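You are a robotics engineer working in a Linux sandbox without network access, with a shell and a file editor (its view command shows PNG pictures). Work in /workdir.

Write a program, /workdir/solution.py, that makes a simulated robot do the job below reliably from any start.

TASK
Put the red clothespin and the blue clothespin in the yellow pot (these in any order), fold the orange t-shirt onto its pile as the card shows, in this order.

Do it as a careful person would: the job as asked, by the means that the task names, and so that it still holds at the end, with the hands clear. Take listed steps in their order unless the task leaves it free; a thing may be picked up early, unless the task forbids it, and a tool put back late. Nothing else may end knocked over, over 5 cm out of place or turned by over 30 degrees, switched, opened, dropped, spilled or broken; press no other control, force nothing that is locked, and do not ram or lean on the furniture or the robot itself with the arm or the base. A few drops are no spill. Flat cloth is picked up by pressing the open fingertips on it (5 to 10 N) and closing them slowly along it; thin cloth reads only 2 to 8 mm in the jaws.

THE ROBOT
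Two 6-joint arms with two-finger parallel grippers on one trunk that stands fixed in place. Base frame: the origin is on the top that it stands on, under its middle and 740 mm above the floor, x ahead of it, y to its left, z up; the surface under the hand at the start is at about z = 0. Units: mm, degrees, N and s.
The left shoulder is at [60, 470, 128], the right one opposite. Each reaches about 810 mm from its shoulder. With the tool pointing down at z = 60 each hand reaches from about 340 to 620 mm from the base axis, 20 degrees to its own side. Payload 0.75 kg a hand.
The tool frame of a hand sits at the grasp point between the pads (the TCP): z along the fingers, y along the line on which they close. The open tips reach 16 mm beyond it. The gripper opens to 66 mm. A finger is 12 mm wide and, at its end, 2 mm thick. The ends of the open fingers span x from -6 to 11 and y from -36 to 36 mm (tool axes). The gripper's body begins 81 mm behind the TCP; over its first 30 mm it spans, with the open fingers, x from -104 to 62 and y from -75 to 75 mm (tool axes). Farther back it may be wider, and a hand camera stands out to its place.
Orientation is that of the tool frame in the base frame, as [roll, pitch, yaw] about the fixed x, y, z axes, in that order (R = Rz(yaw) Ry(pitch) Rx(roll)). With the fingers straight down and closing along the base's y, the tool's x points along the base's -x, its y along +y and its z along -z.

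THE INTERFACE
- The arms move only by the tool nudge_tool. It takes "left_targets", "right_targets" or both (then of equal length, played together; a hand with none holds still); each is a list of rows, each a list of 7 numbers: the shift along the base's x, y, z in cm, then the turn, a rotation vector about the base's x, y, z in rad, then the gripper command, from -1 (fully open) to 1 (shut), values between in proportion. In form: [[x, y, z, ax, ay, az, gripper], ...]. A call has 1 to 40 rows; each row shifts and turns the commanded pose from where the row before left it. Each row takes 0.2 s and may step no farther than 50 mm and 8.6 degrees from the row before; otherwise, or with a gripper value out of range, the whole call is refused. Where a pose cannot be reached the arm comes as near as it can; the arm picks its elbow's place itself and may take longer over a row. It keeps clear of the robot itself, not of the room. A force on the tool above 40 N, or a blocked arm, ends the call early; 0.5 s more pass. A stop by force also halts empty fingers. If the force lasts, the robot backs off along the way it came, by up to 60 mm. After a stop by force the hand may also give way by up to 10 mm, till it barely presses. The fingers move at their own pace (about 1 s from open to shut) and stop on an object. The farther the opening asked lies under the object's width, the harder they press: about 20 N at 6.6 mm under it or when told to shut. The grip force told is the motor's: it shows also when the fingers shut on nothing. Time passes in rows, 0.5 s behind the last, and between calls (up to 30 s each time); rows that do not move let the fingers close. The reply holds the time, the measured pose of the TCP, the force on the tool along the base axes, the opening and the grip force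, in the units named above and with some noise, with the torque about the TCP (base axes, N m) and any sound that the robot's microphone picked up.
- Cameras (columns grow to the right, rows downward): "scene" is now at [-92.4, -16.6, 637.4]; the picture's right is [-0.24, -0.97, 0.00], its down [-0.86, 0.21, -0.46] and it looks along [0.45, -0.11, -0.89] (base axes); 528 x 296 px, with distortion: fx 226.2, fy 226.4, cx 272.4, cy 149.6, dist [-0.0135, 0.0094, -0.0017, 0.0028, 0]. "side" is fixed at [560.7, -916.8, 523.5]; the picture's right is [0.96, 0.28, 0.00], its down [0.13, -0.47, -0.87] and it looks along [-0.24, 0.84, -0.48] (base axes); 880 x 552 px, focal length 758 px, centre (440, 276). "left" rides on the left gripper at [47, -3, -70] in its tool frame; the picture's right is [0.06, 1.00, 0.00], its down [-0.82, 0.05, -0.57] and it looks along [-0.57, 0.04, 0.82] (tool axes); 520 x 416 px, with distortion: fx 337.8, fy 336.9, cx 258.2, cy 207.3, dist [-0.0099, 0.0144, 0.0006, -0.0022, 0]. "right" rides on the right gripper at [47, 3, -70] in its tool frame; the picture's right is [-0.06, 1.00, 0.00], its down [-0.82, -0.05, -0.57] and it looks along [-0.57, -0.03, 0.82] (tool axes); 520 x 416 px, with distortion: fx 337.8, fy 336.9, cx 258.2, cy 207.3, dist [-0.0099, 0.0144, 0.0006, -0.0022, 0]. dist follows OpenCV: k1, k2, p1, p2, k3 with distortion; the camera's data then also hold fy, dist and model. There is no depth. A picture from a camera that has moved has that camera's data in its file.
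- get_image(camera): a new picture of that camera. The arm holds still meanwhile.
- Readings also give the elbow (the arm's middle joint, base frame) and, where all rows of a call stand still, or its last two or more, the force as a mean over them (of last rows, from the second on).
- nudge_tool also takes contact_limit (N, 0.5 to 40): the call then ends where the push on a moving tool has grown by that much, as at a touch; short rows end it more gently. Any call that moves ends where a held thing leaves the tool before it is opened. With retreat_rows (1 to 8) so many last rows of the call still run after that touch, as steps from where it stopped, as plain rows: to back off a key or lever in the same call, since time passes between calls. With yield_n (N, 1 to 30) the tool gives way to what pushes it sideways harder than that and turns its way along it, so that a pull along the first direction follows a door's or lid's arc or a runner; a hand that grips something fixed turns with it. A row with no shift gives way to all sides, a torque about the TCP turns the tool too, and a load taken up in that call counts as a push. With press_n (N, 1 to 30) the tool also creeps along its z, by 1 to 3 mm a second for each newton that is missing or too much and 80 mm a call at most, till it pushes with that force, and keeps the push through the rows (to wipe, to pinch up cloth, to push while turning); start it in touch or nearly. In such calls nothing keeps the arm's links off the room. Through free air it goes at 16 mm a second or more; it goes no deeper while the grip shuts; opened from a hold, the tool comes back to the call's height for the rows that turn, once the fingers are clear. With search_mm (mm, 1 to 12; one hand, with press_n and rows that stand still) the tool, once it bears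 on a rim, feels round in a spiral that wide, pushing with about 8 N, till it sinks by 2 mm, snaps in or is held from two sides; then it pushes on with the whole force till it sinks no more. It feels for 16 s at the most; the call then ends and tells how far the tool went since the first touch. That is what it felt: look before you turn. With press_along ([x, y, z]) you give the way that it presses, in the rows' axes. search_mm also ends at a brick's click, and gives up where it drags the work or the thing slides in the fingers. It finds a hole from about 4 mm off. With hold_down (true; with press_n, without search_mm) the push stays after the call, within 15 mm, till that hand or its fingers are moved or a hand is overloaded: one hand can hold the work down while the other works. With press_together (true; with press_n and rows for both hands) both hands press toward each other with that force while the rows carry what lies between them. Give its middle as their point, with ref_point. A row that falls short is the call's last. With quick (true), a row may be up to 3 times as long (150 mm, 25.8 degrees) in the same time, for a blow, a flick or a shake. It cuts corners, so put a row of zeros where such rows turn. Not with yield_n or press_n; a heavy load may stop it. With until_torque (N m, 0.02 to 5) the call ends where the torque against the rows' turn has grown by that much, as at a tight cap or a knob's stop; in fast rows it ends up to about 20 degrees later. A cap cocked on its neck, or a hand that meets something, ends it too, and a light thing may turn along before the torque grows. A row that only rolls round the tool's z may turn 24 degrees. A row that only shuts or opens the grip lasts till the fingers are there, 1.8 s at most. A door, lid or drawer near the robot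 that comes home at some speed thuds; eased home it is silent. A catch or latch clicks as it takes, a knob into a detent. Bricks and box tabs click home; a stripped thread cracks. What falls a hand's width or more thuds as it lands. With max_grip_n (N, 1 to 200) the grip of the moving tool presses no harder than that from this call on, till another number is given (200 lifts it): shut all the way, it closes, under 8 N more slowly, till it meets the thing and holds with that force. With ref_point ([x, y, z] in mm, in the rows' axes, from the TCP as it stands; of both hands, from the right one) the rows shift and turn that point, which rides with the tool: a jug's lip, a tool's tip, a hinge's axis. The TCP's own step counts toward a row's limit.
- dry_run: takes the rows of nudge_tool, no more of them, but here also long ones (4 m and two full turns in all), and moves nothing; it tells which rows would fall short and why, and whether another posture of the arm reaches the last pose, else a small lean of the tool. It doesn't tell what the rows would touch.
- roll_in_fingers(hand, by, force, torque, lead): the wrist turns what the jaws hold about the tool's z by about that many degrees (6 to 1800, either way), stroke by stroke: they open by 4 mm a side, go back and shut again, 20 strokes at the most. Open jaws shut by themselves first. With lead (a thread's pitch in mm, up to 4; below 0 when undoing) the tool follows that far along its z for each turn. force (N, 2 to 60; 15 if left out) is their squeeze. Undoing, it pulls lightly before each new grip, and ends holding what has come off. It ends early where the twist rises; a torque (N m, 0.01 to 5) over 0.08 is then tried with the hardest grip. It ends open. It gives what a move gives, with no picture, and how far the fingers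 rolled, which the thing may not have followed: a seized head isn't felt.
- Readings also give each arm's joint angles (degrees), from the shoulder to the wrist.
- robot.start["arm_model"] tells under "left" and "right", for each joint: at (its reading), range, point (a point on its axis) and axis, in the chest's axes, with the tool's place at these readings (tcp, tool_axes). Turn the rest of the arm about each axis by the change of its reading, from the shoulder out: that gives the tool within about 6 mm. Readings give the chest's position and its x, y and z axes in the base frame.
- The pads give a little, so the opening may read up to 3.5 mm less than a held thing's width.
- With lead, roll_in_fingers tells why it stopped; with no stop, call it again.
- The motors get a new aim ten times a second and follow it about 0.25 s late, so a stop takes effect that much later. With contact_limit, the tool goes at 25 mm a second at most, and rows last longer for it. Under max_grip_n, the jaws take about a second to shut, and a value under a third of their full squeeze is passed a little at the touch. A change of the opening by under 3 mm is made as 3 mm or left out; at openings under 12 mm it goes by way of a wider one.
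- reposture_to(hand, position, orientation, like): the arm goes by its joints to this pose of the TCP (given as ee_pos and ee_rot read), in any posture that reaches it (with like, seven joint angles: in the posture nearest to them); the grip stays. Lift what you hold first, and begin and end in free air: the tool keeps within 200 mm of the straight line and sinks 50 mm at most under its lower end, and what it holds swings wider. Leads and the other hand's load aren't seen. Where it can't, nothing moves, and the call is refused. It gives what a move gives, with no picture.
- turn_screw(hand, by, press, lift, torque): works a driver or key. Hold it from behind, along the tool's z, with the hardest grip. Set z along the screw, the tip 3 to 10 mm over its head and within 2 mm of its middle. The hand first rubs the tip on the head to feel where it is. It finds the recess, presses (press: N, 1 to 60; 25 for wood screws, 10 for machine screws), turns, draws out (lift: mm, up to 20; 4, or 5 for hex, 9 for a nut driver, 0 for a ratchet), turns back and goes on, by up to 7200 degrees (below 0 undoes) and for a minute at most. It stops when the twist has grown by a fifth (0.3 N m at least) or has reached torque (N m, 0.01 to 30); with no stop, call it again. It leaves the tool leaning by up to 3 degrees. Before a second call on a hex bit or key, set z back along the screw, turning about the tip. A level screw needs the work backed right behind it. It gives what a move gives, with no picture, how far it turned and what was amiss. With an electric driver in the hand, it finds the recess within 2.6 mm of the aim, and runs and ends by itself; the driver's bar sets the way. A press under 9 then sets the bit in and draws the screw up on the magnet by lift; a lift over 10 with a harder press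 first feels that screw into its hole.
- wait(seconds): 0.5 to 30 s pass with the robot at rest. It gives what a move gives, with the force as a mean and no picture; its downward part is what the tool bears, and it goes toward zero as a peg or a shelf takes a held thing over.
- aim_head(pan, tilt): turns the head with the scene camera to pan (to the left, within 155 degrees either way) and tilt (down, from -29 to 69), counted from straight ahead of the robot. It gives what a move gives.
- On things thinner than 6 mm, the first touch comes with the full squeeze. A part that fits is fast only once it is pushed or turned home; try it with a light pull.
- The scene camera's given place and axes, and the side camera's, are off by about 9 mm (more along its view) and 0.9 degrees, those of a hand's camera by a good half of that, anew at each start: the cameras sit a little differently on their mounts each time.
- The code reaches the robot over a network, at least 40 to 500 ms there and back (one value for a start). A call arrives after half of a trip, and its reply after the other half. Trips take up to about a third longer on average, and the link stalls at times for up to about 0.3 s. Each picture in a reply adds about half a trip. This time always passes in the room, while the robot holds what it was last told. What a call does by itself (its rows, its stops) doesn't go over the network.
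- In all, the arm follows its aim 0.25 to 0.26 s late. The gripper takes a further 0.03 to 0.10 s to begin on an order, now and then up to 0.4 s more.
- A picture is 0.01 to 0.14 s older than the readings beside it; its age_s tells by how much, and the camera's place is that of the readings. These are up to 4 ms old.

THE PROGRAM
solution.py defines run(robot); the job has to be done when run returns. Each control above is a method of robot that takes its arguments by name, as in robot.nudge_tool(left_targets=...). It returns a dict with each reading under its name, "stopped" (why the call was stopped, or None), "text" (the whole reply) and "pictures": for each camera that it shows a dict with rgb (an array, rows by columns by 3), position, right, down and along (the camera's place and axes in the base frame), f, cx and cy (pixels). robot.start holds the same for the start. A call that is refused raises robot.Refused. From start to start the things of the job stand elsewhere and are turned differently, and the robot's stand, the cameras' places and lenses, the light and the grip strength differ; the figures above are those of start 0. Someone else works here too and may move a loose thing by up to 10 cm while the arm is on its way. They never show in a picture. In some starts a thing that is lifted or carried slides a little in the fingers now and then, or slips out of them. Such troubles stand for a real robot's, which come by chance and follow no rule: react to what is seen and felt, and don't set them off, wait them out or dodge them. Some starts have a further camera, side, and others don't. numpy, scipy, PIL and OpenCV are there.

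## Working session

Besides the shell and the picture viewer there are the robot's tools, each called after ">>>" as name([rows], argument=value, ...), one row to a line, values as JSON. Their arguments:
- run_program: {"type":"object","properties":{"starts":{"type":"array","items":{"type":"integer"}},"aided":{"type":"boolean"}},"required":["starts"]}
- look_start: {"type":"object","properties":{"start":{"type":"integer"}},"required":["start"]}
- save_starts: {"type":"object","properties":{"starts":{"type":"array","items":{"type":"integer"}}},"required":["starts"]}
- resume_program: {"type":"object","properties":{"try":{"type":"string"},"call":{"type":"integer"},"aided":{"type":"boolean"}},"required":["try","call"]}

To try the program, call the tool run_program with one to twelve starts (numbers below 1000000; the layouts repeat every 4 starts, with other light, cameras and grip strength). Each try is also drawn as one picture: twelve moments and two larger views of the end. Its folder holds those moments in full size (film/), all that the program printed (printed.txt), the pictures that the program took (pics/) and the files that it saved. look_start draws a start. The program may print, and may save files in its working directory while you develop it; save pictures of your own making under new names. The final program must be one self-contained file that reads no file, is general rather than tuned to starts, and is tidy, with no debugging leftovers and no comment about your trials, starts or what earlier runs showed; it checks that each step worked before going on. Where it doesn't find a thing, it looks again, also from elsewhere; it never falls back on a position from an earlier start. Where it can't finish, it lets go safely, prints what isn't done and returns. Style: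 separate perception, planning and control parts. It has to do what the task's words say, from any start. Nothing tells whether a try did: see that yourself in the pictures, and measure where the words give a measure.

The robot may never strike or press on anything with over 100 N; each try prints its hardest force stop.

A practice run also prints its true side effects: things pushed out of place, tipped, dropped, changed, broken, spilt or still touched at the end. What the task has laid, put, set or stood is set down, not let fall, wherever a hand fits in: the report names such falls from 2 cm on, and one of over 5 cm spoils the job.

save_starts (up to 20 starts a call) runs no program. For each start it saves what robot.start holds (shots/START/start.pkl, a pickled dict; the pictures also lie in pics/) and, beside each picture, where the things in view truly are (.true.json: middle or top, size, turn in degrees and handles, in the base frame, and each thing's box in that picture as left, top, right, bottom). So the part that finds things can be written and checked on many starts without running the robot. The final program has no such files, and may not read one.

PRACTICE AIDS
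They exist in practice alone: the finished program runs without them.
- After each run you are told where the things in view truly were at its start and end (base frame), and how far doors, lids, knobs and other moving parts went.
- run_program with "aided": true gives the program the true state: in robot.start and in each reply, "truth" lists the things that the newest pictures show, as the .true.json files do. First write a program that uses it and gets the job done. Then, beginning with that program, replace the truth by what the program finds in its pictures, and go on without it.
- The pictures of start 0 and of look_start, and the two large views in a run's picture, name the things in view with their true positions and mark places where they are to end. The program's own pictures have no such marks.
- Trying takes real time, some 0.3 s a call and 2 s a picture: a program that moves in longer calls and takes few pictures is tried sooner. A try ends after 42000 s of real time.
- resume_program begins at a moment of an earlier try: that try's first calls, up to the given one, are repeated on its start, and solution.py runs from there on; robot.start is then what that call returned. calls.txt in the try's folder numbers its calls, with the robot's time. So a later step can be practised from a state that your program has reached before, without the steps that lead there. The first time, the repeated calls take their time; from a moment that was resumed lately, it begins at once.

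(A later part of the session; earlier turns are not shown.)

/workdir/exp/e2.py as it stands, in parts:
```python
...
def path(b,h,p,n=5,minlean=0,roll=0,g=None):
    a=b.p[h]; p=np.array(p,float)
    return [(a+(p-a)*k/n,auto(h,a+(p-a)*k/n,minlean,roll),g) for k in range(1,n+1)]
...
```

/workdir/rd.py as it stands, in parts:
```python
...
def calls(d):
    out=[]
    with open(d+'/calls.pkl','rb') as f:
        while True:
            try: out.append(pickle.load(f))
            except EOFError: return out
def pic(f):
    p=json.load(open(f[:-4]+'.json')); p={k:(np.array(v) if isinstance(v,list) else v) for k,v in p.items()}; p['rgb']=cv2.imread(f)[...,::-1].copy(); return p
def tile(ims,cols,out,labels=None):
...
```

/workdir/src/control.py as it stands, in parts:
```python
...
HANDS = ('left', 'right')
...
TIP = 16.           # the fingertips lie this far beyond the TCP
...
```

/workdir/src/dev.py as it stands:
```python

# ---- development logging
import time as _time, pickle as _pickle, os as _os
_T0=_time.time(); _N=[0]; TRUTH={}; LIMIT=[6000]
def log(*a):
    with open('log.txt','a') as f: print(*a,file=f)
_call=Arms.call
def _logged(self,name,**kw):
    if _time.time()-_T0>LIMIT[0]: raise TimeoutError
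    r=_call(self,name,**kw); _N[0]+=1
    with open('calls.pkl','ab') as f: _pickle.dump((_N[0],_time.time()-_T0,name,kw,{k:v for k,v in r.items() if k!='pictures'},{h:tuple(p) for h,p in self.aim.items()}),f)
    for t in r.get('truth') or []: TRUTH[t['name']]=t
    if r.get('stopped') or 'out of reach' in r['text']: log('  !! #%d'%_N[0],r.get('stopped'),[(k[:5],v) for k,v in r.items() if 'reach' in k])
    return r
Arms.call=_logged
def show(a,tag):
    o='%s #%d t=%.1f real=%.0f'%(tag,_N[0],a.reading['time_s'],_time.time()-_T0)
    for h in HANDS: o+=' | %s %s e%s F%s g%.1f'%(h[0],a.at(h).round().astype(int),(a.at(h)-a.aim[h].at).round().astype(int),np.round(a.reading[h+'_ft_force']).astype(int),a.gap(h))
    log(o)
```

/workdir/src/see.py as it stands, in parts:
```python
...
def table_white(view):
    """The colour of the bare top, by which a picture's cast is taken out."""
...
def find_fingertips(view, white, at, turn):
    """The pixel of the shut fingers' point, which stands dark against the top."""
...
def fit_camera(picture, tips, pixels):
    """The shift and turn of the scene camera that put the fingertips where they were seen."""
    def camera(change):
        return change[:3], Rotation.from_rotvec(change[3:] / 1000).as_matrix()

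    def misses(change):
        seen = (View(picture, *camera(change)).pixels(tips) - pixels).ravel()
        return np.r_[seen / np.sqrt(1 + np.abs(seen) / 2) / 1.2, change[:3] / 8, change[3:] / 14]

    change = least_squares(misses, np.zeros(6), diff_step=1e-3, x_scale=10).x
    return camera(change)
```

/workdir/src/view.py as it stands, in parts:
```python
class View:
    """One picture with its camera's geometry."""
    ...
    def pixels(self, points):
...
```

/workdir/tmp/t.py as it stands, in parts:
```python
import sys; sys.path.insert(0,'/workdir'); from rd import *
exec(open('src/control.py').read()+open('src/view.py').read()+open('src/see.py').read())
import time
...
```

```bash
cd /workdir && python3 - <<'E'
import re
s=open('src/see.py').read()
s=s.replace("least_squares(misses, np.zeros(6), diff_step=1e-3, x_scale=10).x","least_squares(misses, np.zeros(6), x_scale=10).x")
open('src/see.py','w').write(s)
E
./mk.sh src/control.py src/view.py src/see.py src/dev.py exp/e5.py; cat rd.py; cat exp/e4.py
```

```text
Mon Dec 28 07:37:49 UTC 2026
import pickle,json,glob,os,cv2,numpy as np
def calls(d):
    out=[]
    with open(d+'/calls.pkl','rb') as f:
        while True:
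            try: out.append(pickle.load(f))
            except EOFError: return out
def pic(f):
    p=json.load(open(f[:-4]+'.json')); p={k:(np.array(v) if isinstance(v,list) else v) for k,v in p.items()}; p['rgb']=cv2.imread(f)[...,::-1].copy(); return p
def tile(ims,cols,out,labels=None):
    ims=[np.ascontiguousarray(np.clip(i,0,255).astype(np.uint8)) for i in ims]; H=max(i.shape[0] for i in ims); W=max(i.shape[1] for i in ims)
    big=np.zeros((H*-(-len(ims)//cols),W*cols,3),np.uint8)
    for k,i in enumerate(ims):
        if i.ndim==2: i=np.dstack([i]*3)
        if labels: cv2.putText(i,str(labels[k]),(3,13),0,.45,(0,0,0),3); cv2.putText(i,str(labels[k]),(3,13),0,.45,(255,255,0),1)
        big[k//cols*H:k//cols*H+i.shape[0],k%cols*W:k%cols*W+i.shape[1]]=i
    cv2.imwrite(out,big[...,::-1])

SH=np.array([(140,0),(-140,0),(229,343),(-229,343),(0,446)],float)
def look(a,*cams):
    for c in cams: a.picture(c)
    t=TRUTH['orange t-shirt']; K=np.array(t['own_corners']+[t['neck']],float); log('   truth',K.astype(int).tolist(),t['lies_open'],t['top_z']); return K
def level(h,lean=85):
    t=-90*SIDE[h]; return orient(t,lean,t)
def park(h): return (np.array([200,400*SIDE[h],300]),orient(-40*SIDE[h]),66)
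def up(h,p,g=None,yaw=None,lean=0,toward=None): return (np.array(p,float),upright(h,np.array(p,float),-90*SIDE[h] if yaw is None else yaw,lean,toward),g)
def air(a,h,idx,rise):
    P=look(a,'scene')[idx]; R=level(h); s=SIDE[h]
    a.move({h:[((P[0],s*max(s*P[1]+130,170),P[2]+rise),R,66)]},spin=60); show(a,'pre')
    K=look(a,h,'scene'); P=K[idx]; e=a.at(h)-a.aim[h].at; c=np.array(TRUTH['orange t-shirt']['centre'],float)
    a.move({h:[(P+unit(c-P)*rise+R[:,2]*12-e*[1,0,1],R,66),(None,None,0)]}); show(a,'air')
    return a.gap(h)>.5
def hang(a,h):
    o=OTHER[h]; s=SIDE[o]
    a.move({o:[(None,None,66),(a.aim[o].at+[0,s*150,0],None,None),((280,s*200,330),level(o,70),None)],h:[(None,)*3,(None,)*3,((300,s*-60,590),level(h,90),None),(None,)*3,(None,)*3]}); show(a,'hang')
def lay(a,y,x0,x1,L):
    a.move({h:[up(h,(330,y[h],L+10)),up(h,(x0,y[h],L))] for h in HANDS},speed=200,spin=60); show(a,'spread')
    a.face(0,42); look(a,'scene','side')
    a.move({h:[up(h,(x0+(x1-x0)*s,y[h],34+(L-34)*(1-s)**1.4)) for s in np.arange(1,7)/6] for h in HANDS},speed=200); show(a,'laid')
    a.face(0,58)
def free(a,hands=HANDS):
    a.move({h:[(None,None,30),(a.aim[h].at-a.aim[h].turn[:,2]*70,None,None),park(h)] for h in hands},spin=60); show(a,'free')
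    return look(a,'scene','side')
def survey(a):
    for h in HANDS:
        a.move({h:[up(h,(230,SIDE[h]*190,330),66)]},speed=400); a.picture(h)
        a.move({h:[park(h)]},speed=400)
STYLES=((26,36,0),(10,50,0),(13,40,90))     # inset, opening, closing axis from the edge's normal
def pinch(a,spots,k,f=7):
    for attempt in range(3):
        inset,g0,ang=STYLES[(k+attempt)%3]; ways={}
        for h,(p,n) in spots.items():
            q=np.asarray(p)[:2]+unit(n[:2])*inset; b=bearing(h,q); yaw=b+wrap(heading(n)+90+ang-b,180)
            ways[h]=[up(h,point(q,z),g0,yaw) for z in (130,80,34)]
        a.move(ways,spin=60); show(a,'over %s'%((inset,g0,ang),))
        a.move({h:[(None,None,g0)]*5 for h in spots},press_n=f); show(a,'pressed')
        for h in spots: a.picture(h)
        a.move({h:[(None,None,g0*(1-j/4)) for j in range(1,5)] for h in spots},press_n=f); show(a,'pinched')
        for h in spots: a.picture(h)
        spots={h:s for h,s in spots.items() if a.gap(h)<.5}
        if not spots: return True
    return False
def pose(K):
    best=None
    for m in (1,-1):
        A=SH*[m,1]; A0=A-A.mean(0); B=K[:,:2]-K[:,:2].mean(0); t=math.atan2((A0[:,0]*B[:,1]-A0[:,1]*B[:,0]).sum(),(A0*B).sum())
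        R=about(UP,math.degrees(t))[:2,:2]@np.diag([m,1]); o=K[:,:2].mean(0)-R@SH.mean(0); e=np.linalg.norm(SH@R.T+o-K[:,:2],axis=1)
        if best is None or e.sum()<best[2].sum(): best=R,o,e
    log('   fit',best[2].round(),np.linalg.det(best[0]).round(),round(heading(best[0][:,1]))); return best
def side_spots(K,R,o,s,upper):
    j=0 if s>0 else 1; n=-R[:,0]*s; hem=K[j,:2]+R[:,1]*22
    top=(K[j+2,:2]+R@[(upper[0]-229)*s,upper[1]-343],unit(R@[-s,-.6]))
    return dict(zip(HANDS,sorted([(hem,n),top],key=lambda v:-v[0][1])))
def arc(a,hands,origin,out,lean,top=.8,z1=30):
    ways={}; axis=np.cross(point(out,0),UP)
    for h in hands:
        p=a.at(h); r=(p[:2]-origin)@out+6; ways[h]=[]
        for t in np.radians(np.arange(30,181,30)):
            q=point(p[:2]+out*r*(math.cos(t)-1),z1+r*top*math.sin(t)); T=about(axis,lean*t/math.pi)@a.aim[h].turn
            if slack(h,q,T)<3: T=upright(h,q,heading(a.aim[h].turn[:,1])-90)
            ways[h].append((q,T,None))
    a.move(ways,speed=160); show(a,'folded'); look(a,'scene','side',*hands)
    a.move({h:[(None,None,16),(a.aim[h].at-a.aim[h].turn[:,2]*25-point(out,0)*15,None,None),(a.aim[h].at+[0,0,110]-point(out,0)*25,None,None),park(h)] for h in hands},spin=60)
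    return look(a,'scene','side')
def run(robot):
    try: go(robot)
    except TimeoutError: log('timeout')
    except robot.Refused as e: log('refused',e)
def go(robot):
    a=Arms(robot); k=int(abs(robot.start['left_ee_pos'][0])*10+abs(robot.start['right_ee_pos'][2])*10); log('variant',k%3,k//3%2)
    a.face(0,38); look(a,'scene'); t=TRUTH['orange t-shirt']
    c=np.array(t['centre'][:2])+[0,10]
    a.move({'left':[up('left',point(c,170),66,-70),up('left',point(c,max(t['top_z']-60,26)),66,-70),(None,None,0)],'right':[((260,-300,330),level('right',50),66)]}); show(a,'grip')
    a.move({'left':[((300,60,330),level('left',60),0),((310,20,560),level('left'),0)]}); show(a,'lift')
    h='left'; miss=0
    for it in range(7):
        K=look(a,'scene')[:4]; d=np.linalg.norm(K-a.at(h),axis=1); o=OTHER[h]; held=int(d.argmin())
        j=3-held if d[held]<60 else int(np.argmin(K[:,2]))
        if K[j,2]<125:
            a.move({h:[(a.aim[h].at+[0,0,min(125-K[j,2],620-a.aim[h].at[2])],None,None),(None,)*3]})
        if air(a,o,j,(18,32,8)[miss%3]):
            if d[held]<60: break
            hang(a,o); h=o; miss=0
        else:
            miss+=1; a.move({o:[(a.aim[o].at+[0,SIDE[o]*130,0],None,66)]})
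    else: return
    W=float(np.clip(np.linalg.norm(a.at('left')-a.at('right')),440,490)); hh=h if held<2 else o; hem=min(held,j); sh=OTHER[hh]
    log('W',W,'hem hand',hh,hem)
    lay(a,{h:SIDE[h]*W/2 for h in HANDS},440,100,340)
    K=free(a,[sh]); tip=K[hem+2]; n=unit((np.array(TRUTH['orange t-shirt']['centre'])-tip)[:2])
    if not pinch(a,{sh:(tip[:2],n)},k): return
    a.move({sh:[up(sh,a.at(sh)+[0,SIDE[sh]*20,50]),up(sh,(350,SIDE[sh]*40,200))],hh:[(None,)*3,up(hh,(230,SIDE[hh]*245,200))]}); show(a,'raised')
    lay(a,{hh:SIDE[hh]*215,sh:SIDE[sh]*125},470,75,400); K=free(a); survey(a)
    for again in range(1):
        R,o,e=pose(K)
        if e.max()<45: break
        s=1 if R[0,0]>0 else -1
        if abs(R[0,0])<.6 or e.max()>130: return
        if max(K[[0,2] if s>0 else [1,3],2])>40 or min(K[[0,2] if s>0 else [1,3],2])<-5: s=-s
        if not pinch(a,side_spots(K,R,o,s,(180,389)),k+1+again): return
        d=np.linalg.norm(a.at('left')-a.at('right'))+8; mid=-20*np.sign(R[1,1])
        a.move({h:[up(h,(330 if s*R[0,0]>0 else 150,a.at(h)[1],200))] for h in HANDS}); show(a,'up')
        lay(a,{h:mid+SIDE[h]*d/2 for h in HANDS},470,85,400); K=free(a); survey(a)
    R,o,e=pose(K)
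    if e.max()>70 or abs(R[0,0])<.8: return
    for s in (1,-1):
        if not pinch(a,side_spots(K,R,o,s,(200,370)),k+(s>0)): return
        arc(a,HANDS,o+R[:,0]*s*90,R[:,0]*s,(45,15)[k//3%2])
    survey(a)
    h='left' if o[1]>0 else 'right'
    if not pinch(a,{h:(o,R[:,1])},k): return
    K=arc(a,[h],o+R[:,1]*228,-R[:,1],0,.6,38); survey(a)
    h=OTHER[h]; n=-R[:,1]; edge=o+R[:,1]*448; b=bearing(h,edge); yaw=b+wrap(heading(n)+90-b,180)
    if k%2:
        T=orient(yaw,12,heading(n)); q=edge+n*14
        a.move({h:[(point(q,z),T,56) for z in (130,40)]}); a.move({h:[(None,None,56)]*5},press_n=7); show(a,'pressed'); look(a,h,'side')
        a.move({h:[(None,None,g) for g in (42,28,14,0)]},press_n=7)
    else:
        T=orient(yaw,40,heading(n)); q=edge-n*12
        a.move({h:[(point(q,z),T,44) for z in (130,42)]}); a.move({h:[(None,None,44)]*5},press_n=4,press_along=[0,0,-1]); show(a,'pressed'); look(a,h,'side')
        a.move({h:[(a.aim[h].at+point(n*48,0),None,44)]},speed=50,press_n=4,press_along=[0,0,-1]); show(a,'slid'); look(a,h,'side')
        a.move({h:[(None,None,0)]})
    show(a,'packet'); look(a,h,'side'); p=a.at(h); T=orient(yaw)
    a.move({h:[(p+point(n*70,130),T,None),(p+point(n*120,250),T,None)]},speed=160); show(a,'packet up'); look(a,'scene','side',h)
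    a.move({h:[(p+point(n*x,z),T,None) for x,z in ((60,225),(50,195),(110,140),(190,80),(270,22))]},speed=130); show(a,'packet down'); look(a,'scene','side')
    free(a,[h]); survey(a)
```

>>> run_program(starts=[0,1,2,3,4,5,6,7], aided=true)

```text
start 0: the program ran to its end; ended at 52 s after 59 calls; force stops 0; side effects: none; picture: runs/007_start0/film.png
truly, at the start (base frame, mm): red clothespin middle [393.0, -392.0, 9.0], turned 75.0 degrees; yellow pot top [259.0, -334.0, 4.0], turned 101.0 degrees; blue clothespin middle [389.0, -339.0, 9.0], turned 91.0 degrees; orange t-shirt middle [283.0, -14.0, 33.0], its own corners (two of the hem, then the upper outer ends) [[362.0, -7.0, 1.0], [290.0, -19.0, 1.0], [232.0, 85.0, 1.0], [337.0, -90.0, 1.0]], the middle of its top edge [197.0, 9.0, 5.0], 20% lying open; pot middle [259.0, -334.0, 20.0], turned 101.0 degrees; folding card middle [-160.0, 5.0, 133.0], turned 91.0 degrees
truly, at the end (base frame, mm): red clothespin middle [262.0, -348.0, 13.0], turned 101.0 degrees; yellow pot top [259.0, -334.0, 4.0], turned 101.0 degrees; blue clothespin middle [258.0, -318.0, 13.0], turned 101.0 degrees; orange t-shirt middle [283.0, -14.0, 33.0], its own corners (two of the hem, then the upper outer ends) [[362.0, -7.0, 1.0], [290.0, -19.0, 1.0], [232.0, 85.0, 1.0], [337.0, -90.0, 1.0]], the middle of its top edge [197.0, 9.0, 5.0], 20% lying open; folded green t-shirt middle [298.0, 400.0, 31.0], turned 88.0 degrees; folded blue t-shirt middle [288.0, 399.0, 10.0], turned 85.0 degrees; pot middle [259.0, -334.0, 20.0], turned 101.0 degrees

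start 1: the program ran to its end; ended at 54 s after 61 calls; force stops 0; side effects: none; picture: runs/007_start1/film.png
truly, at the start (base frame, mm): red clothespin middle [408.0, -382.0, 9.0], turned 75.0 degrees; yellow pot top [251.0, -377.0, 4.0], turned 71.0 degrees; blue clothespin middle [385.0, -325.0, 9.0], turned 90.0 degrees; orange t-shirt middle [284.0, -12.0, 34.0], its own corners (two of the hem, then the upper outer ends) [[278.0, -53.0, 1.0], [258.0, -3.0, 2.0], [277.0, 103.0, 1.0], [343.0, -50.0, 1.0]], the middle of its top edge [276.0, 24.0, 44.0], 18% lying open; folded green t-shirt middle [318.0, 414.0, 31.0], turned 73.0 degrees; folded blue t-shirt middle [308.0, 412.0, 10.0], turned 70.0 degrees; pot middle [251.0, -377.0, 20.0], turned 71.0 degrees; softener parts tray middle [215.0, 440.0, -182.0], turned 90.0 degrees
truly, at the end (base frame, mm): red clothespin middle [239.0, -387.0, 13.0], turned 68.0 degrees; yellow pot top [251.0, -377.0, 4.0], turned 71.0 degrees; blue clothespin middle [249.0, -359.0, 13.0], turned 67.0 degrees; orange t-shirt middle [284.0, -12.0, 34.0], its own corners (two of the hem, then the upper outer ends) [[278.0, -53.0, 1.0], [258.0, -3.0, 2.0], [277.0, 103.0, 1.0], [343.0, -50.0, 1.0]], the middle of its top edge [276.0, 24.0, 44.0], 18% lying open; folded green t-shirt middle [318.0, 414.0, 31.0], turned 73.0 degrees; folded blue t-shirt middle [308.0, 412.0, 10.0], turned 70.0 degrees; pot middle [251.0, -377.0, 20.0], turned 71.0 degrees; softener parts tray middle [215.0, 440.0, -182.0], turned 90.0 degrees; detergent parts tray middle [215.0, 160.0, -183.0], turned 90.0 degrees

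start 2: the program ran to its end; ended at 54 s after 61 calls; force stops 0; side effects: none; picture: runs/007_start2/film.png
truly, at the start (base frame, mm): red clothespin middle [404.0, -373.0, 9.0], turned 99.0 degrees; yellow pot top [251.0, -357.0, 4.0], turned 81.0 degrees; blue clothespin middle [386.0, -312.0, 9.0], turned 82.0 degrees; orange t-shirt middle [287.0, 14.0, 33.0], its own corners (two of the hem, then the upper outer ends) [[208.0, 7.0, 1.0], [280.0, 19.0, 1.0], [338.0, -85.0, 1.0], [233.0, 90.0, 1.0]], the middle of its top edge [373.0, -9.0, 5.0], 20% lying open; pot middle [251.0, -357.0, 20.0], turned 81.0 degrees; filter tube middle [310.0, 72.0, -162.0], turned 90.0 degrees; blue handle middle [287.0, -80.0, -170.0], turned 90.0 degrees; blue index cap middle [315.0, -22.0, -180.0], turned 90.0 degrees; red handle middle [287.0, -160.0, -170.0], turned 90.0 degrees; trim tray middle [215.0, -120.0, -183.0], turned 90.0 degrees; blue tank lid middle [257.0, 152.0, -174.0], turned 90.0 degrees; red index cap middle [315.0, -218.0, -180.0], turned 90.0 degrees; detergent parts tray middle [215.0, 160.0, -183.0], turned 90.0 degrees; blue tank middle [250.0, 238.0, -156.0], turned 90.0 degrees; inlet cap middle [300.0, -375.0, -175.0], turned 90.0 degrees; inlet cap middle [300.0, -313.0, -175.0], turned 90.0 degrees
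truly, at the end (base frame, mm): red clothespin middle [255.0, -368.0, 13.0], turned 87.0 degrees; yellow pot top [251.0, -357.0, 4.0], turned 81.0 degrees; blue clothespin middle [259.0, -338.0, 13.0], turned 89.0 degrees; orange t-shirt middle [287.0, 14.0, 33.0], its own corners (two of the hem, then the upper outer ends) [[208.0, 7.0, 1.0], [280.0, 19.0, 1.0], [338.0, -85.0, 1.0], [233.0, 90.0, 1.0]], the middle of its top edge [373.0, -9.0, 5.0], 20% lying open; folded green t-shirt middle [369.0, 414.0, 31.0], turned 82.0 degrees; folded blue t-shirt middle [359.0, 417.0, 10.0], turned 79.0 degrees; pot middle [251.0, -357.0, 20.0], turned 81.0 degrees; blue tank middle [250.0, 238.0, -156.0], turned 90.0 degrees; blue tank lid middle [257.0, 152.0, -174.0], turned 90.0 degrees

start 3: the program ran to its end; ended at 65 s after 59 calls; force stops 0; side effects: none; picture: runs/007_start3/film.png
truly, at the start (base frame, mm): red clothespin middle [345.0, -358.0, 9.0], turned 103.0 degrees; yellow pot top [180.0, -294.0, 4.0], turned 83.0 degrees; blue clothespin middle [332.0, -272.0, 9.0], turned 76.0 degrees; orange t-shirt middle [236.0, 62.0, 34.0], its own corners (two of the hem, then the upper outer ends) [[242.0, 103.0, 1.0], [262.0, 53.0, 2.0], [243.0, -53.0, 1.0], [177.0, 99.0, 1.0]], the middle of its top edge [244.0, 26.0, 44.0], 18% lying open; pot middle [180.0, -294.0, 20.0], turned 83.0 degrees
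truly, at the end (base frame, mm): red clothespin middle [175.0, -303.0, 13.0], turned 85.0 degrees; yellow pot top [180.0, -294.0, 4.0], turned 83.0 degrees; blue clothespin middle [175.0, -274.0, 13.0], turned 87.0 degrees; orange t-shirt middle [236.0, 62.0, 34.0], its own corners (two of the hem, then the upper outer ends) [[242.0, 103.0, 1.0], [262.0, 53.0, 2.0], [243.0, -53.0, 1.0], [177.0, 99.0, 1.0]], the middle of its top edge [244.0, 26.0, 44.0], 18% lying open; folded green t-shirt middle [334.0, 453.0, 31.0], turned 93.0 degrees; folded blue t-shirt middle [324.0, 448.0, 10.0], turned 90.0 degrees; pot middle [180.0, -294.0, 20.0], turned 83.0 degrees

start 4: the program ran to its end; ended at 55 s after 59 calls; force stops 0; side effects: none; picture: runs/007_start4/film.png
truly, at the start (base frame, mm): red clothespin middle [393.0, -392.0, 9.0], turned 75.0 degrees; yellow pot top [259.0, -334.0, 4.0], turned 101.0 degrees; blue clothespin middle [389.0, -338.0, 9.0], turned 91.0 degrees; orange t-shirt middle [283.0, -14.0, 33.0], its own corners (two of the hem, then the upper outer ends) [[362.0, -7.0, 1.0], [290.0, -19.0, 1.0], [232.0, 85.0, 1.0], [337.0, -90.0, 1.0]], the middle of its top edge [197.0, 9.0, 5.0], 20% lying open; folded green t-shirt middle [298.0, 400.0, 31.0], turned 88.0 degrees; folded blue t-shirt middle [288.0, 399.0, 10.0], turned 85.0 degrees; pot middle [259.0, -334.0, 20.0], turned 101.0 degrees
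truly, at the end (base frame, mm): red clothespin middle [263.0, -348.0, 13.0], turned 100.0 degrees; yellow pot top [259.0, -334.0, 4.0], turned 101.0 degrees; blue clothespin middle [259.0, -318.0, 13.0], turned 101.0 degrees; orange t-shirt middle [283.0, -14.0, 33.0], its own corners (two of the hem, then the upper outer ends) [[362.0, -7.0, 1.0], [290.0, -19.0, 1.0], [232.0, 85.0, 1.0], [337.0, -90.0, 1.0]], the middle of its top edge [197.0, 9.0, 5.0], 20% lying open; folded green t-shirt middle [298.0, 400.0, 31.0], turned 88.0 degrees; folded blue t-shirt middle [288.0, 399.0, 10.0], turned 85.0 degrees; pot middle [259.0, -334.0, 20.0], turned 101.0 degrees

start 5: the program ran to its end; ended at 66 s after 61 calls; force stops 0; side effects: none; picture: runs/007_start5/film.png
truly, at the start (base frame, mm): red clothespin middle [408.0, -382.0, 9.0], turned 75.0 degrees; yellow pot top [251.0, -377.0, 4.0], turned 71.0 degrees; blue clothespin middle [385.0, -325.0, 9.0], turned 90.0 degrees; orange t-shirt middle [284.0, -12.0, 34.0], its own corners (two of the hem, then the upper outer ends) [[278.0, -53.0, 1.0], [258.0, -3.0, 2.0], [277.0, 103.0, 1.0], [343.0, -50.0, 1.0]], the middle of its top edge [276.0, 24.0, 44.0], 18% lying open; pot middle [251.0, -377.0, 20.0], turned 71.0 degrees; folding card middle [-159.0, -24.0, 133.0], turned 90.0 degrees
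truly, at the end (base frame, mm): red clothespin middle [246.0, -392.0, 13.0], turned 69.0 degrees; yellow pot top [251.0, -377.0, 4.0], turned 71.0 degrees; blue clothespin middle [255.0, -363.0, 13.0], turned 70.0 degrees; orange t-shirt middle [284.0, -12.0, 34.0], its own corners (two of the hem, then the upper outer ends) [[278.0, -53.0, 1.0], [258.0, -3.0, 2.0], [277.0, 103.0, 1.0], [343.0, -50.0, 1.0]], the middle of its top edge [276.0, 24.0, 44.0], 18% lying open; folded green t-shirt middle [318.0, 414.0, 31.0], turned 73.0 degrees; folded blue t-shirt middle [308.0, 412.0, 10.0], turned 70.0 degrees; pot middle [251.0, -377.0, 20.0], turned 71.0 degrees

start 6: the program ran to its end; ended at 51 s after 59 calls; force stops 0; side effects: none; picture: runs/007_start6/film.png
truly, at the start (base frame, mm): red clothespin middle [405.0, -373.0, 9.0], turned 99.0 degrees; yellow pot top [251.0, -357.0, 4.0], turned 81.0 degrees; blue clothespin middle [386.0, -312.0, 9.0], turned 82.0 degrees; orange t-shirt middle [287.0, 14.0, 33.0], its own corners (two of the hem, then the upper outer ends) [[208.0, 7.0, 1.0], [280.0, 19.0, 1.0], [338.0, -85.0, 1.0], [233.0, 90.0, 1.0]], the middle of its top edge [373.0, -9.0, 5.0], 20% lying open; pot middle [251.0, -357.0, 20.0], turned 81.0 degrees
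truly, at the end (base frame, mm): red clothespin middle [258.0, -368.0, 13.0], turned 88.0 degrees; yellow pot top [251.0, -357.0, 4.0], turned 81.0 degrees; blue clothespin middle [262.0, -337.0, 13.0], turned 89.0 degrees; orange t-shirt middle [287.0, 14.0, 33.0], its own corners (two of the hem, then the upper outer ends) [[208.0, 7.0, 1.0], [280.0, 19.0, 1.0], [338.0, -85.0, 1.0], [233.0, 90.0, 1.0]], the middle of its top edge [373.0, -9.0, 5.0], 20% lying open; folded green t-shirt middle [369.0, 414.0, 31.0], turned 82.0 degrees; folded blue t-shirt middle [359.0, 417.0, 10.0], turned 79.0 degrees; pot middle [251.0, -357.0, 20.0], turned 81.0 degrees

start 7: the program ran to its end; ended at 67 s after 59 calls; force stops 0; side effects: none; picture: runs/007_start7/film.png
truly, at the start (base frame, mm): red clothespin middle [345.0, -358.0, 9.0], turned 103.0 degrees; yellow pot top [180.0, -294.0, 4.0], turned 83.0 degrees; blue clothespin middle [332.0, -272.0, 9.0], turned 76.0 degrees; orange t-shirt middle [236.0, 61.0, 34.0], its own corners (two of the hem, then the upper outer ends) [[242.0, 103.0, 1.0], [262.0, 53.0, 2.0], [243.0, -53.0, 1.0], [177.0, 99.0, 1.0]], the middle of its top edge [244.0, 26.0, 44.0], 18% lying open; pot middle [180.0, -294.0, 20.0], turned 83.0 degrees
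truly, at the end (base frame, mm): red clothespin middle [179.0, -295.0, 13.0], turned 85.0 degrees; yellow pot top [180.0, -291.0, 4.0], turned 83.0 degrees; blue clothespin middle [180.0, -266.0, 13.0], turned 85.0 degrees; orange t-shirt middle [236.0, 61.0, 34.0], its own corners (two of the hem, then the upper outer ends) [[242.0, 103.0, 1.0], [262.0, 53.0, 2.0], [243.0, -53.0, 1.0], [177.0, 99.0, 1.0]], the middle of its top edge [244.0, 26.0, 44.0], 18% lying open; folded green t-shirt middle [334.0, 453.0, 31.0], turned 93.0 degrees; folded blue t-shirt middle [324.0, 448.0, 10.0], turned 90.0 degrees; pot middle [180.0, -291.0, 20.0], turned 83.0 degrees
```

```bash
cd /workdir; cat runs/007_start0/log.txt | cut -c1-330; for s in 1 2 3 4 5 6 7; do grep -E "cam|tip.*None|hand|!!" runs/007_start$s/log.txt | cut -c1-260; echo; done; ls runs/007_start0/pics
```

```text
  !! #2 None [('left ', 'row 1 (row 1: the arm is stretched; short by 38.0 mm and 0.0 degrees)')]
park #2 t=2.4 real=8 | l [285 -20 195] e[0 0 0] F[-4  9 -2] g65.9 | r [ 294 -342  231] e[0 0 0] F[5 2 4] g65.9
spot #4 t=5.2 real=19 | l [168 330  98] e[-2  0 13] F[ 1 -2  4] g0.0 | r [ 170 -332   90] e[ 0 -2  5] F[1 1 2] g0.0
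  tip left None
  tip right [387.56308 175.94089]
spot #8 t=8.1 real=32 | l [390 330  95] e[ 0  0 10] F[ 1 -2  2] g0.0 | r [ 389 -330   88] e[-1  0  3] F[1 1 2] g0.0
  tip left [162.57362  109.610115]
  tip right [369.79385 112.48801]
spot #12 t=10.7 real=41 | l [399 171  93] e[-1  1  8] F[ 2 -2  3] g0.0 | r [ 398 -172   86] e[-2 -2  1] F[1 2 3] g0.0
  tip left [214.31946  108.004715]
  tip right [319.86844  110.283165]
spot #16 t=13.5 real=52 | l [142 172  95] e[ 2  2 10] F[ 0 -1  3] g0.0 | r [ 141 -172   87] e[ 1 -2  2] F[1 0 3] g0.0
  tip left None
  tip right [329.2228  187.48244]
cam [ 7.5 -7.7 -4.9] [[-0.2, -0.4], [1.0, -0.1], [-0.4, 0.3], [-0.2, 0.3], [0.3, 0.6], [0.6, -1.2]]
blue 532.0 Box(middle=array([ 394.08304333, -343.33001992]), axis=array([-0.99984193,  0.01777956]), length=np.float64(79.9873544880208), width=np.float64(22.13875897768397)) [389.0, -339.0, 9.0] Box(middle=array([ 258.03845, -334.1923 ], dtype=float32), axis=array([ 0.19611614, -0.98058068]), length=np.float32(133.39778), width
hover #22 t=18.9 real=73 | l [191 418 305] e[ 1 -2  5] F[-1 -2 -4] g65.9 | r [ 372 -345   64] e[ 0 -2  2] F[2 0 3] g46.1
  hand Box(middle=array([ 387.89354446, -345.43893042]), axis=array([-0.99913722, -0.04153096]), length=np.float64(76.59892393912885), width=np.float64(18.316717623146197)) [389.0, -339.0, 9.0]
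down #27 t=22.6 real=88 | l [191 418 306] e[ 1 -2  6] F[-1 -2 -3] g65.9 | r [ 387 -346   18] e[-3 -2 -1] F[4 3 1] g46.1
grip #29 t=24.8 real=98 | l [191 418 306] e[ 1 -2  6] F[ 0 -2 -3] g65.9 | r [ 386 -347   17] e[-4 -2 -3] F[3 2 0] g14.4
over #30 t=26.4 real=105 | l [191 418 306] e[ 1 -2  6] F[ 0 -2 -3] g65.9 | r [ 255 -321   89] e[ 0 -2 -1] F[5 3 0] g14.4
in #34 t=28.8 real=117 | l [191 418 307] e[ 1 -2  7] F[ 0 -2 -2] g65.9 | r [ 255 -320   24] e[-2 -2  3] F[1 0 4] g14.4
out #36 t=31.4 real=126 | l [191 419 307] e[ 1 -1  7] F[-1 -1 -1] g65.9 | r [ 189 -420  296] e[-1  0 -4] F[ 0  2 -4] g65.9
red 532.0 Box(middle=array([ 397.94291555, -397.73481531]), axis=array([-0.96074242,  0.27744188]), length=np.float64(81.04163034985433), width=np.float64(18.95801489106389)) [393.0, -392.0, 9.0] Box(middle=array([ 257.8077, -334.0385], dtype=float32), axis=array([ 0.19611611, -0.98058068]), length=np.float32(133.00558), width=n
hover #38 t=33.7 real=134 | l [191 419 307] e[ 1 -1  7] F[ 0 -2  0] g65.9 | r [ 374 -390   64] e[-3  2  2] F[2 0 3] g46.1
  hand Box(middle=array([ 390.68146071, -398.09937861]), axis=array([-0.97349481,  0.22870909]), length=np.float64(80.16667602089869), width=np.float64(17.522906660142787)) [393.0, -392.0, 9.0]
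down #43 t=37.4 real=145 | l [191 419 307] e[ 1 -1  7] F[ 0 -2  0] g65.9 | r [ 391 -399   19] e[-2  0  0] F[4 0 2] g46.1
grip #45 t=39.4 real=152 | l [191 419 308] e[ 1 -1  8] F[ 1 -1  0] g65.9 | r [ 390 -398   18] e[-3  0 -1] F[ 0 -1  1] g14.0
over #46 t=41.0 real=159 | l [191 419 308] e[ 1 -1  8] F[ 0 -1 -1] g65.9 | r [ 260 -351   91] e[ 0 -2  1] F[5 3 1] g14.0
in #50 t=43.4 real=170 | l [191 419 308] e[ 1 -1  8] F[ 0 -2 -1] g65.9 | r [ 261 -350   26] e[-1 -2  4] F[0 0 3] g14.0
out #52 t=46.0 real=179 | l [191 419 308] e[ 1 -1  8] F[ 0 -1 -1] g65.9 | r [ 189 -420  297] e[-1  0 -3] F[-1  0 -4] g65.5
  !! #57 None [('left ', 'row 12 (row 12: joint 6 at its end (1 is at the shoulder); short by 3.0 mm and 4.0 degrees)')]
  !! #59 None [('left ', 'row 1 (row 1: joint 6 at its end (1 is at the shoulder); short by 13.0 mm and 13.0 degrees)')]
  tip left None
  tip left None
cam [ 0.4 -5.9  6.8] [[1.4, -0.4], [-0.3, -0.1], [-0.4, 1.3], [-1.2, -0.3], [0.1, 1.0], [1.0, -1.4]]
  hand Box(middle=array([ 389.31328886, -327.0850711 ]), axis=array([-0.99810752, -0.06149294]), length=np.float64(85.83724659503936), width=np.float64(18.949822341343197)) [385.0, -325.0, 9.0]
  hand Box(middle=array([ 413.02243883, -385.08633888]), axis=array([-0.98202724,  0.18873923]), length=np.float64(86.26507289539205), width=np.float64(19.640544821213012)) [408.0, -382.0, 9.0]
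  !! #61 None [('left ', 'row 1 (row 1: joint 6 at its end (1 is at the shoulder); short by 14.0 mm and 13.0 degrees)')]

  !! #2 None [('left ', 'row 1 (row 1: the arm is stretched; short by 38.0 mm and 0.0 degrees)')]
  tip right None
  tip left None
  tip right None
  tip left None
  tip left None
cam [-1.8 -0.3 12.5] [[-13.8, 7.5], [2.1, -1.8], [0.5, -1.5]]
  hand Box(middle=array([ 378.84475728, -305.73245588]), axis=array([-0.97147376,  0.23714706]), length=np.float64(75.16334624371893), width=np.float64(17.440756683514838)) [386.0, -312.0, 9.0]
  hand Box(middle=array([ 399.85523441, -368.26557508]), axis=array([-0.99860152, -0.05286784]), length=np.float64(76.63386510209138), width=np.float64(18.080562999985123)) [404.0, -373.0, 9.0]
  !! #61 None [('left ', 'row 1 (row 1: joint 6 at its end (1 is at the shoulder); short by 17.0 mm and 13.0 degrees)')]

  !! #2 None [('left ', 'row 2 (row 2: the arm is stretched; short by 10.0 mm and 0.0 degrees)')]
  tip left None
  tip right None
cam [-0.3  6.6  7.5] [[-1.4, 2.5], [0.5, -0.6], [6.9, -6.0], [-0.5, -0.1], [0.2, 0.3], [-2.7, 0.0]]
  hand Box(middle=array([ 333.53862218, -278.62249738]), axis=array([-0.96784227,  0.25155783]), length=np.float64(82.0322005716375), width=np.float64(18.42739216793172)) [332.0, -272.0, 9.0]
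  hand Box(middle=array([ 344.53044662, -364.33493687]), axis=array([-0.97515278, -0.2215334 ]), length=np.float64(83.68510110839114), width=np.float64(17.99581692247728)) [345.0, -358.0, 9.0]
  !! #59 None [('left ', 'row 1 (row 1: joint 6 at its end (1 is at the shoulder); short by 10.0 mm and 9.0 degrees)')]

  tip left None
  tip left None
cam [-1.6 -5.  10.1] [[1.1, -0.2], [-0.9, -0.5], [-0.0, 0.2], [-1.0, 0.1], [0.2, 0.8], [1.0, -0.7]]
  hand Box(middle=array([ 389.83438647, -338.33660734]), axis=array([-0.99807232, -0.06206155]), length=np.float64(76.7223583409901), width=np.float64(17.592932521896252)) [389.0, -338.0, 9.0]
  hand Box(middle=array([ 394.12896145, -391.43634938]), axis=array([-0.9707377 ,  0.24014227]), length=np.float64(79.55981722423476), width=np.float64(17.953563202258685)) [393.0, -392.0, 9.0]
  !! #59 None [('left ', 'row 1 (row 1: joint 6 at its end (1 is at the shoulder); short by 13.0 mm and 13.0 degrees)')]

  !! #2 None [('left ', 'row 1 (row 1: the arm is stretched; short by 40.0 mm and 0.0 degrees)')]
  tip left None
cam [ 6.4  3.5 -4.3] [[0.7, -0.3], [-0.0, 0.1], [-0.1, -1.0], [-0.4, 1.1], [-0.9, -0.1], [0.1, 1.4], [0.1, -1.1]]
  hand Box(middle=array([ 381.29641641, -332.25207903]), axis=array([-0.99841118, -0.05634825]), length=np.float64(77.76337517581041), width=np.float64(16.876150774886653)) [385.0, -325.0, 9.0]
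  hand Box(middle=array([ 402.92484449, -387.1996957 ]), axis=array([-0.98194156,  0.18918451]), length=np.float64(80.82553865664036), width=np.float64(17.67494800830789)) [408.0, -382.0, 9.0]
  !! #59 None [('left ', 'row 12 (row 12: joint 6 at its end (1 is at the shoulder); short by 3.0 mm and 4.0 degrees)')]
  !! #61 None [('left ', 'row 1 (row 1: joint 6 at its end (1 is at the shoulder); short by 13.0 mm and 13.0 degrees)')]

  !! #2 None [('left ', 'row 1 (row 1: the arm is stretched; short by 15.0 mm and 0.0 degrees)')]
  tip right None
cam [-3.6 -3.   4.4] [[-1.0, -0.2], [-0.0, -0.0], [0.6, 0.9], [1.4, -1.7], [0.7, 0.8], [0.2, 0.4], [-1.3, -0.3]]
  hand Box(middle=array([ 375.85574216, -312.73214502]), axis=array([-0.97198768,  0.23503179]), length=np.float64(77.56785158131274), width=np.float64(17.965841886166316)) [386.0, -312.0, 9.0]
  hand Box(middle=array([ 398.95288845, -376.35404313]), axis=array([-0.99735095, -0.07273976]), length=np.float64(78.81173112943179), width=np.float64(17.2669309676943)) [405.0, -373.0, 9.0]
  !! #59 None [('left ', 'row 1 (row 1: joint 6 at its end (1 is at the shoulder); short by 18.0 mm and 13.0 degrees)')]

  !! #2 None [('left ', 'row 1 (row 1: the arm is stretched; short by 36.0 mm and 0.0 degrees)')]
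  tip right None
cam [6.3 5.7 5.8] [[5.9, -7.8], [-0.5, -9.0], [-1.2, -3.5], [1.7, 0.2], [-2.4, 2.3], [1.3, 1.4], [-3.7, 1.9]]
  hand Box(middle=array([ 334.56372025, -277.41990573]), axis=array([-0.96663465,  0.25615903]), length=np.float64(84.5032250129984), width=np.float64(19.332693068305034)) [332.0, -272.0, 9.0]
  hand Box(middle=array([ 345.90416147, -361.96690159]), axis=array([-0.97710834, -0.21274231]), length=np.float64(84.80321474998075), width=np.float64(20.39313605560683)) [345.0, -358.0, 9.0]
  !! #59 None [('left ', 'row 1 (row 1: joint 6 at its end (1 is at the shoulder); short by 12.0 mm and 10.0 degrees)')]

000_left.json
000_left.png
000_right.json
000_right.png
000_scene.json
000_scene.png
000_side.json
000_side.png
003_scene.json
003_scene.png
005_scene.json
005_scene.png
006_side.json
006_side.png
009_scene.json
009_scene.png
010_side.json
010_side.png
013_scene.json
013_scene.png
014_side.json
014_side.png
017_scene.json
017_scene.png
018_side.json
018_side.png
021_scene.json
021_scene.png
023_right.json
023_right.png
029_right.json
029_right.png
032_right.json
032_right.png
033_scene.json
033_scene.png
036_right.json
036_right.png
038_scene.json
038_scene.png
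040_right.json
040_right.png
046_right.json
046_right.png
049_right.json
049_right.png
050_scene.json
050_scene.png
053_right.json
053_right.png
055_scene.json
055_scene.png
056_side.json
056_side.png
058_left.json
058_left.png
061_left.json
061_left.png
```

View /workdir/runs/007_start1/film.png

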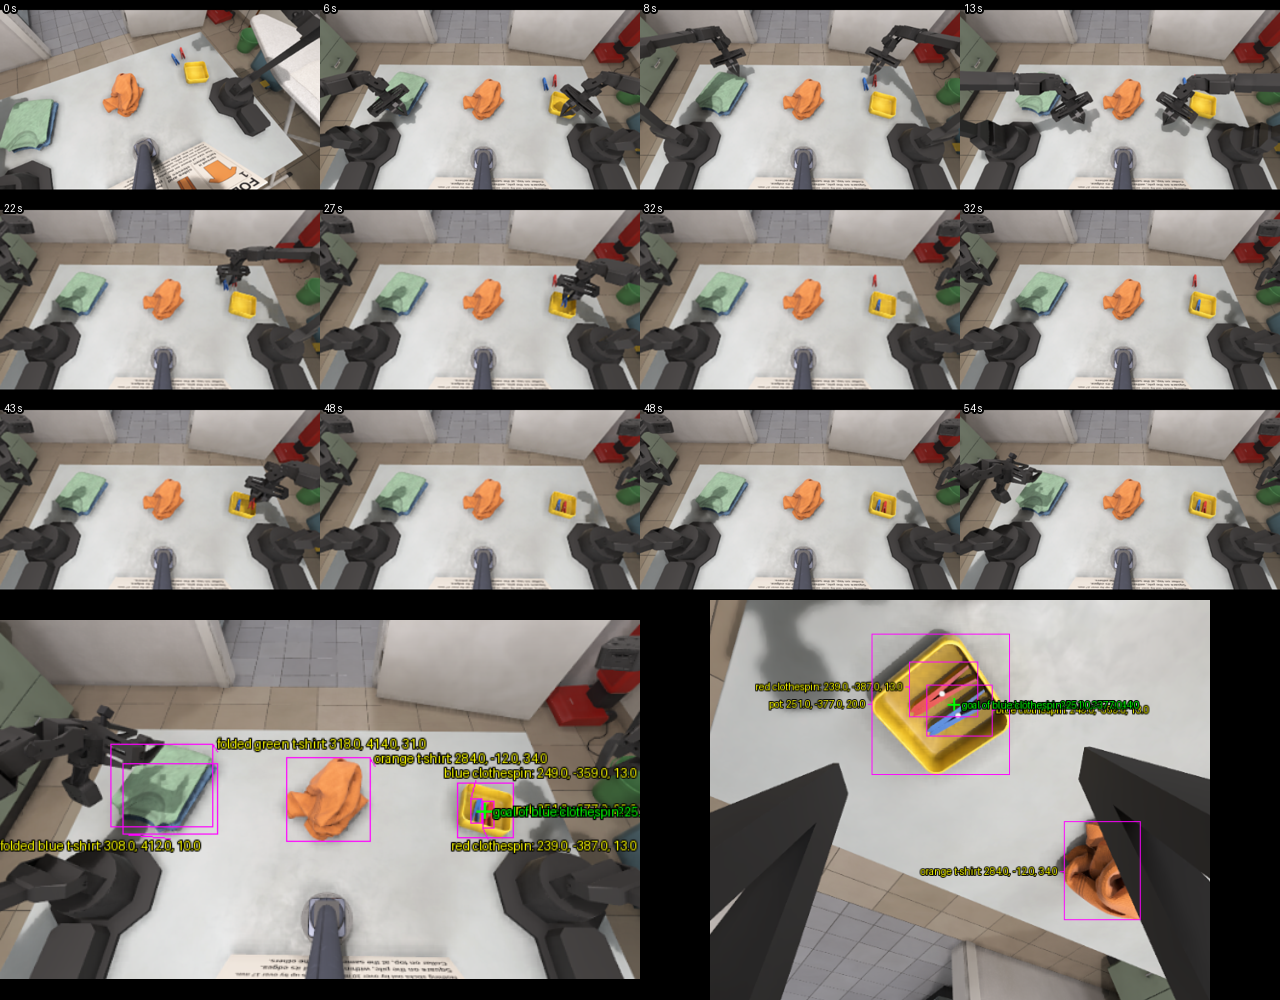

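```bash
cd /workdir && cat > tmp/t1.py <<'E'
import sys; sys.path.insert(0,'.')
from rd import *
exec(open('src/control.py').read()+open('src/view.py').read()+open('src/see.py').read())
ims=[];lab=[]
for s in range(8):
    d='runs/007_start%d'%s; C={c[0]:c for c in calls(d)}
    fs=sorted(glob.glob(d+'/pics/*scene.png'))[2:6]
    for f in fs:
        n=int(os.path.basename(f)[:3]); r=C[n][4]; v=View(pic(f))
        for h in HANDS:
            at=np.array(r[h+'_ee_pos']); T=Rotation.from_euler('xyz',r[h+'_ee_rot'],degrees=True).as_matrix()
            p=v.pixels(at+TIP*T[:,2]); q=find_fingertips(v,table_white(v),at,T)
            M=np.array([[3.,0,80-3*p[0]],[0,3.,80-3*p[1]]]); im=cv2.warpAffine(v.rgb,M,(160,160),flags=cv2.INTER_CUBIC)
            cv2.circle(im,(80,80),2,(255,0,0),-1)
            if q is not None: cv2.circle(im,tuple((M@[*q,1]).round().astype(int)),2,(0,255,0),-1)
            ims.append(im); lab.append('%d'%s)
tile(ims,8,'tmp/a.png',lab)
E
python3 tmp/t1.py
```

```text
Traceback (most recent call last):
  File "/workdir/tmp/t1.py", line 11, in <module>
    at=np.array(r[h+'_ee_pos']); T=Rotation.from_euler('xyz',r[h+'_ee_rot'],degrees=True).as_matrix()
                ~^^^^^^^^^^^^^
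KeyError: 'left_ee_pos'
```

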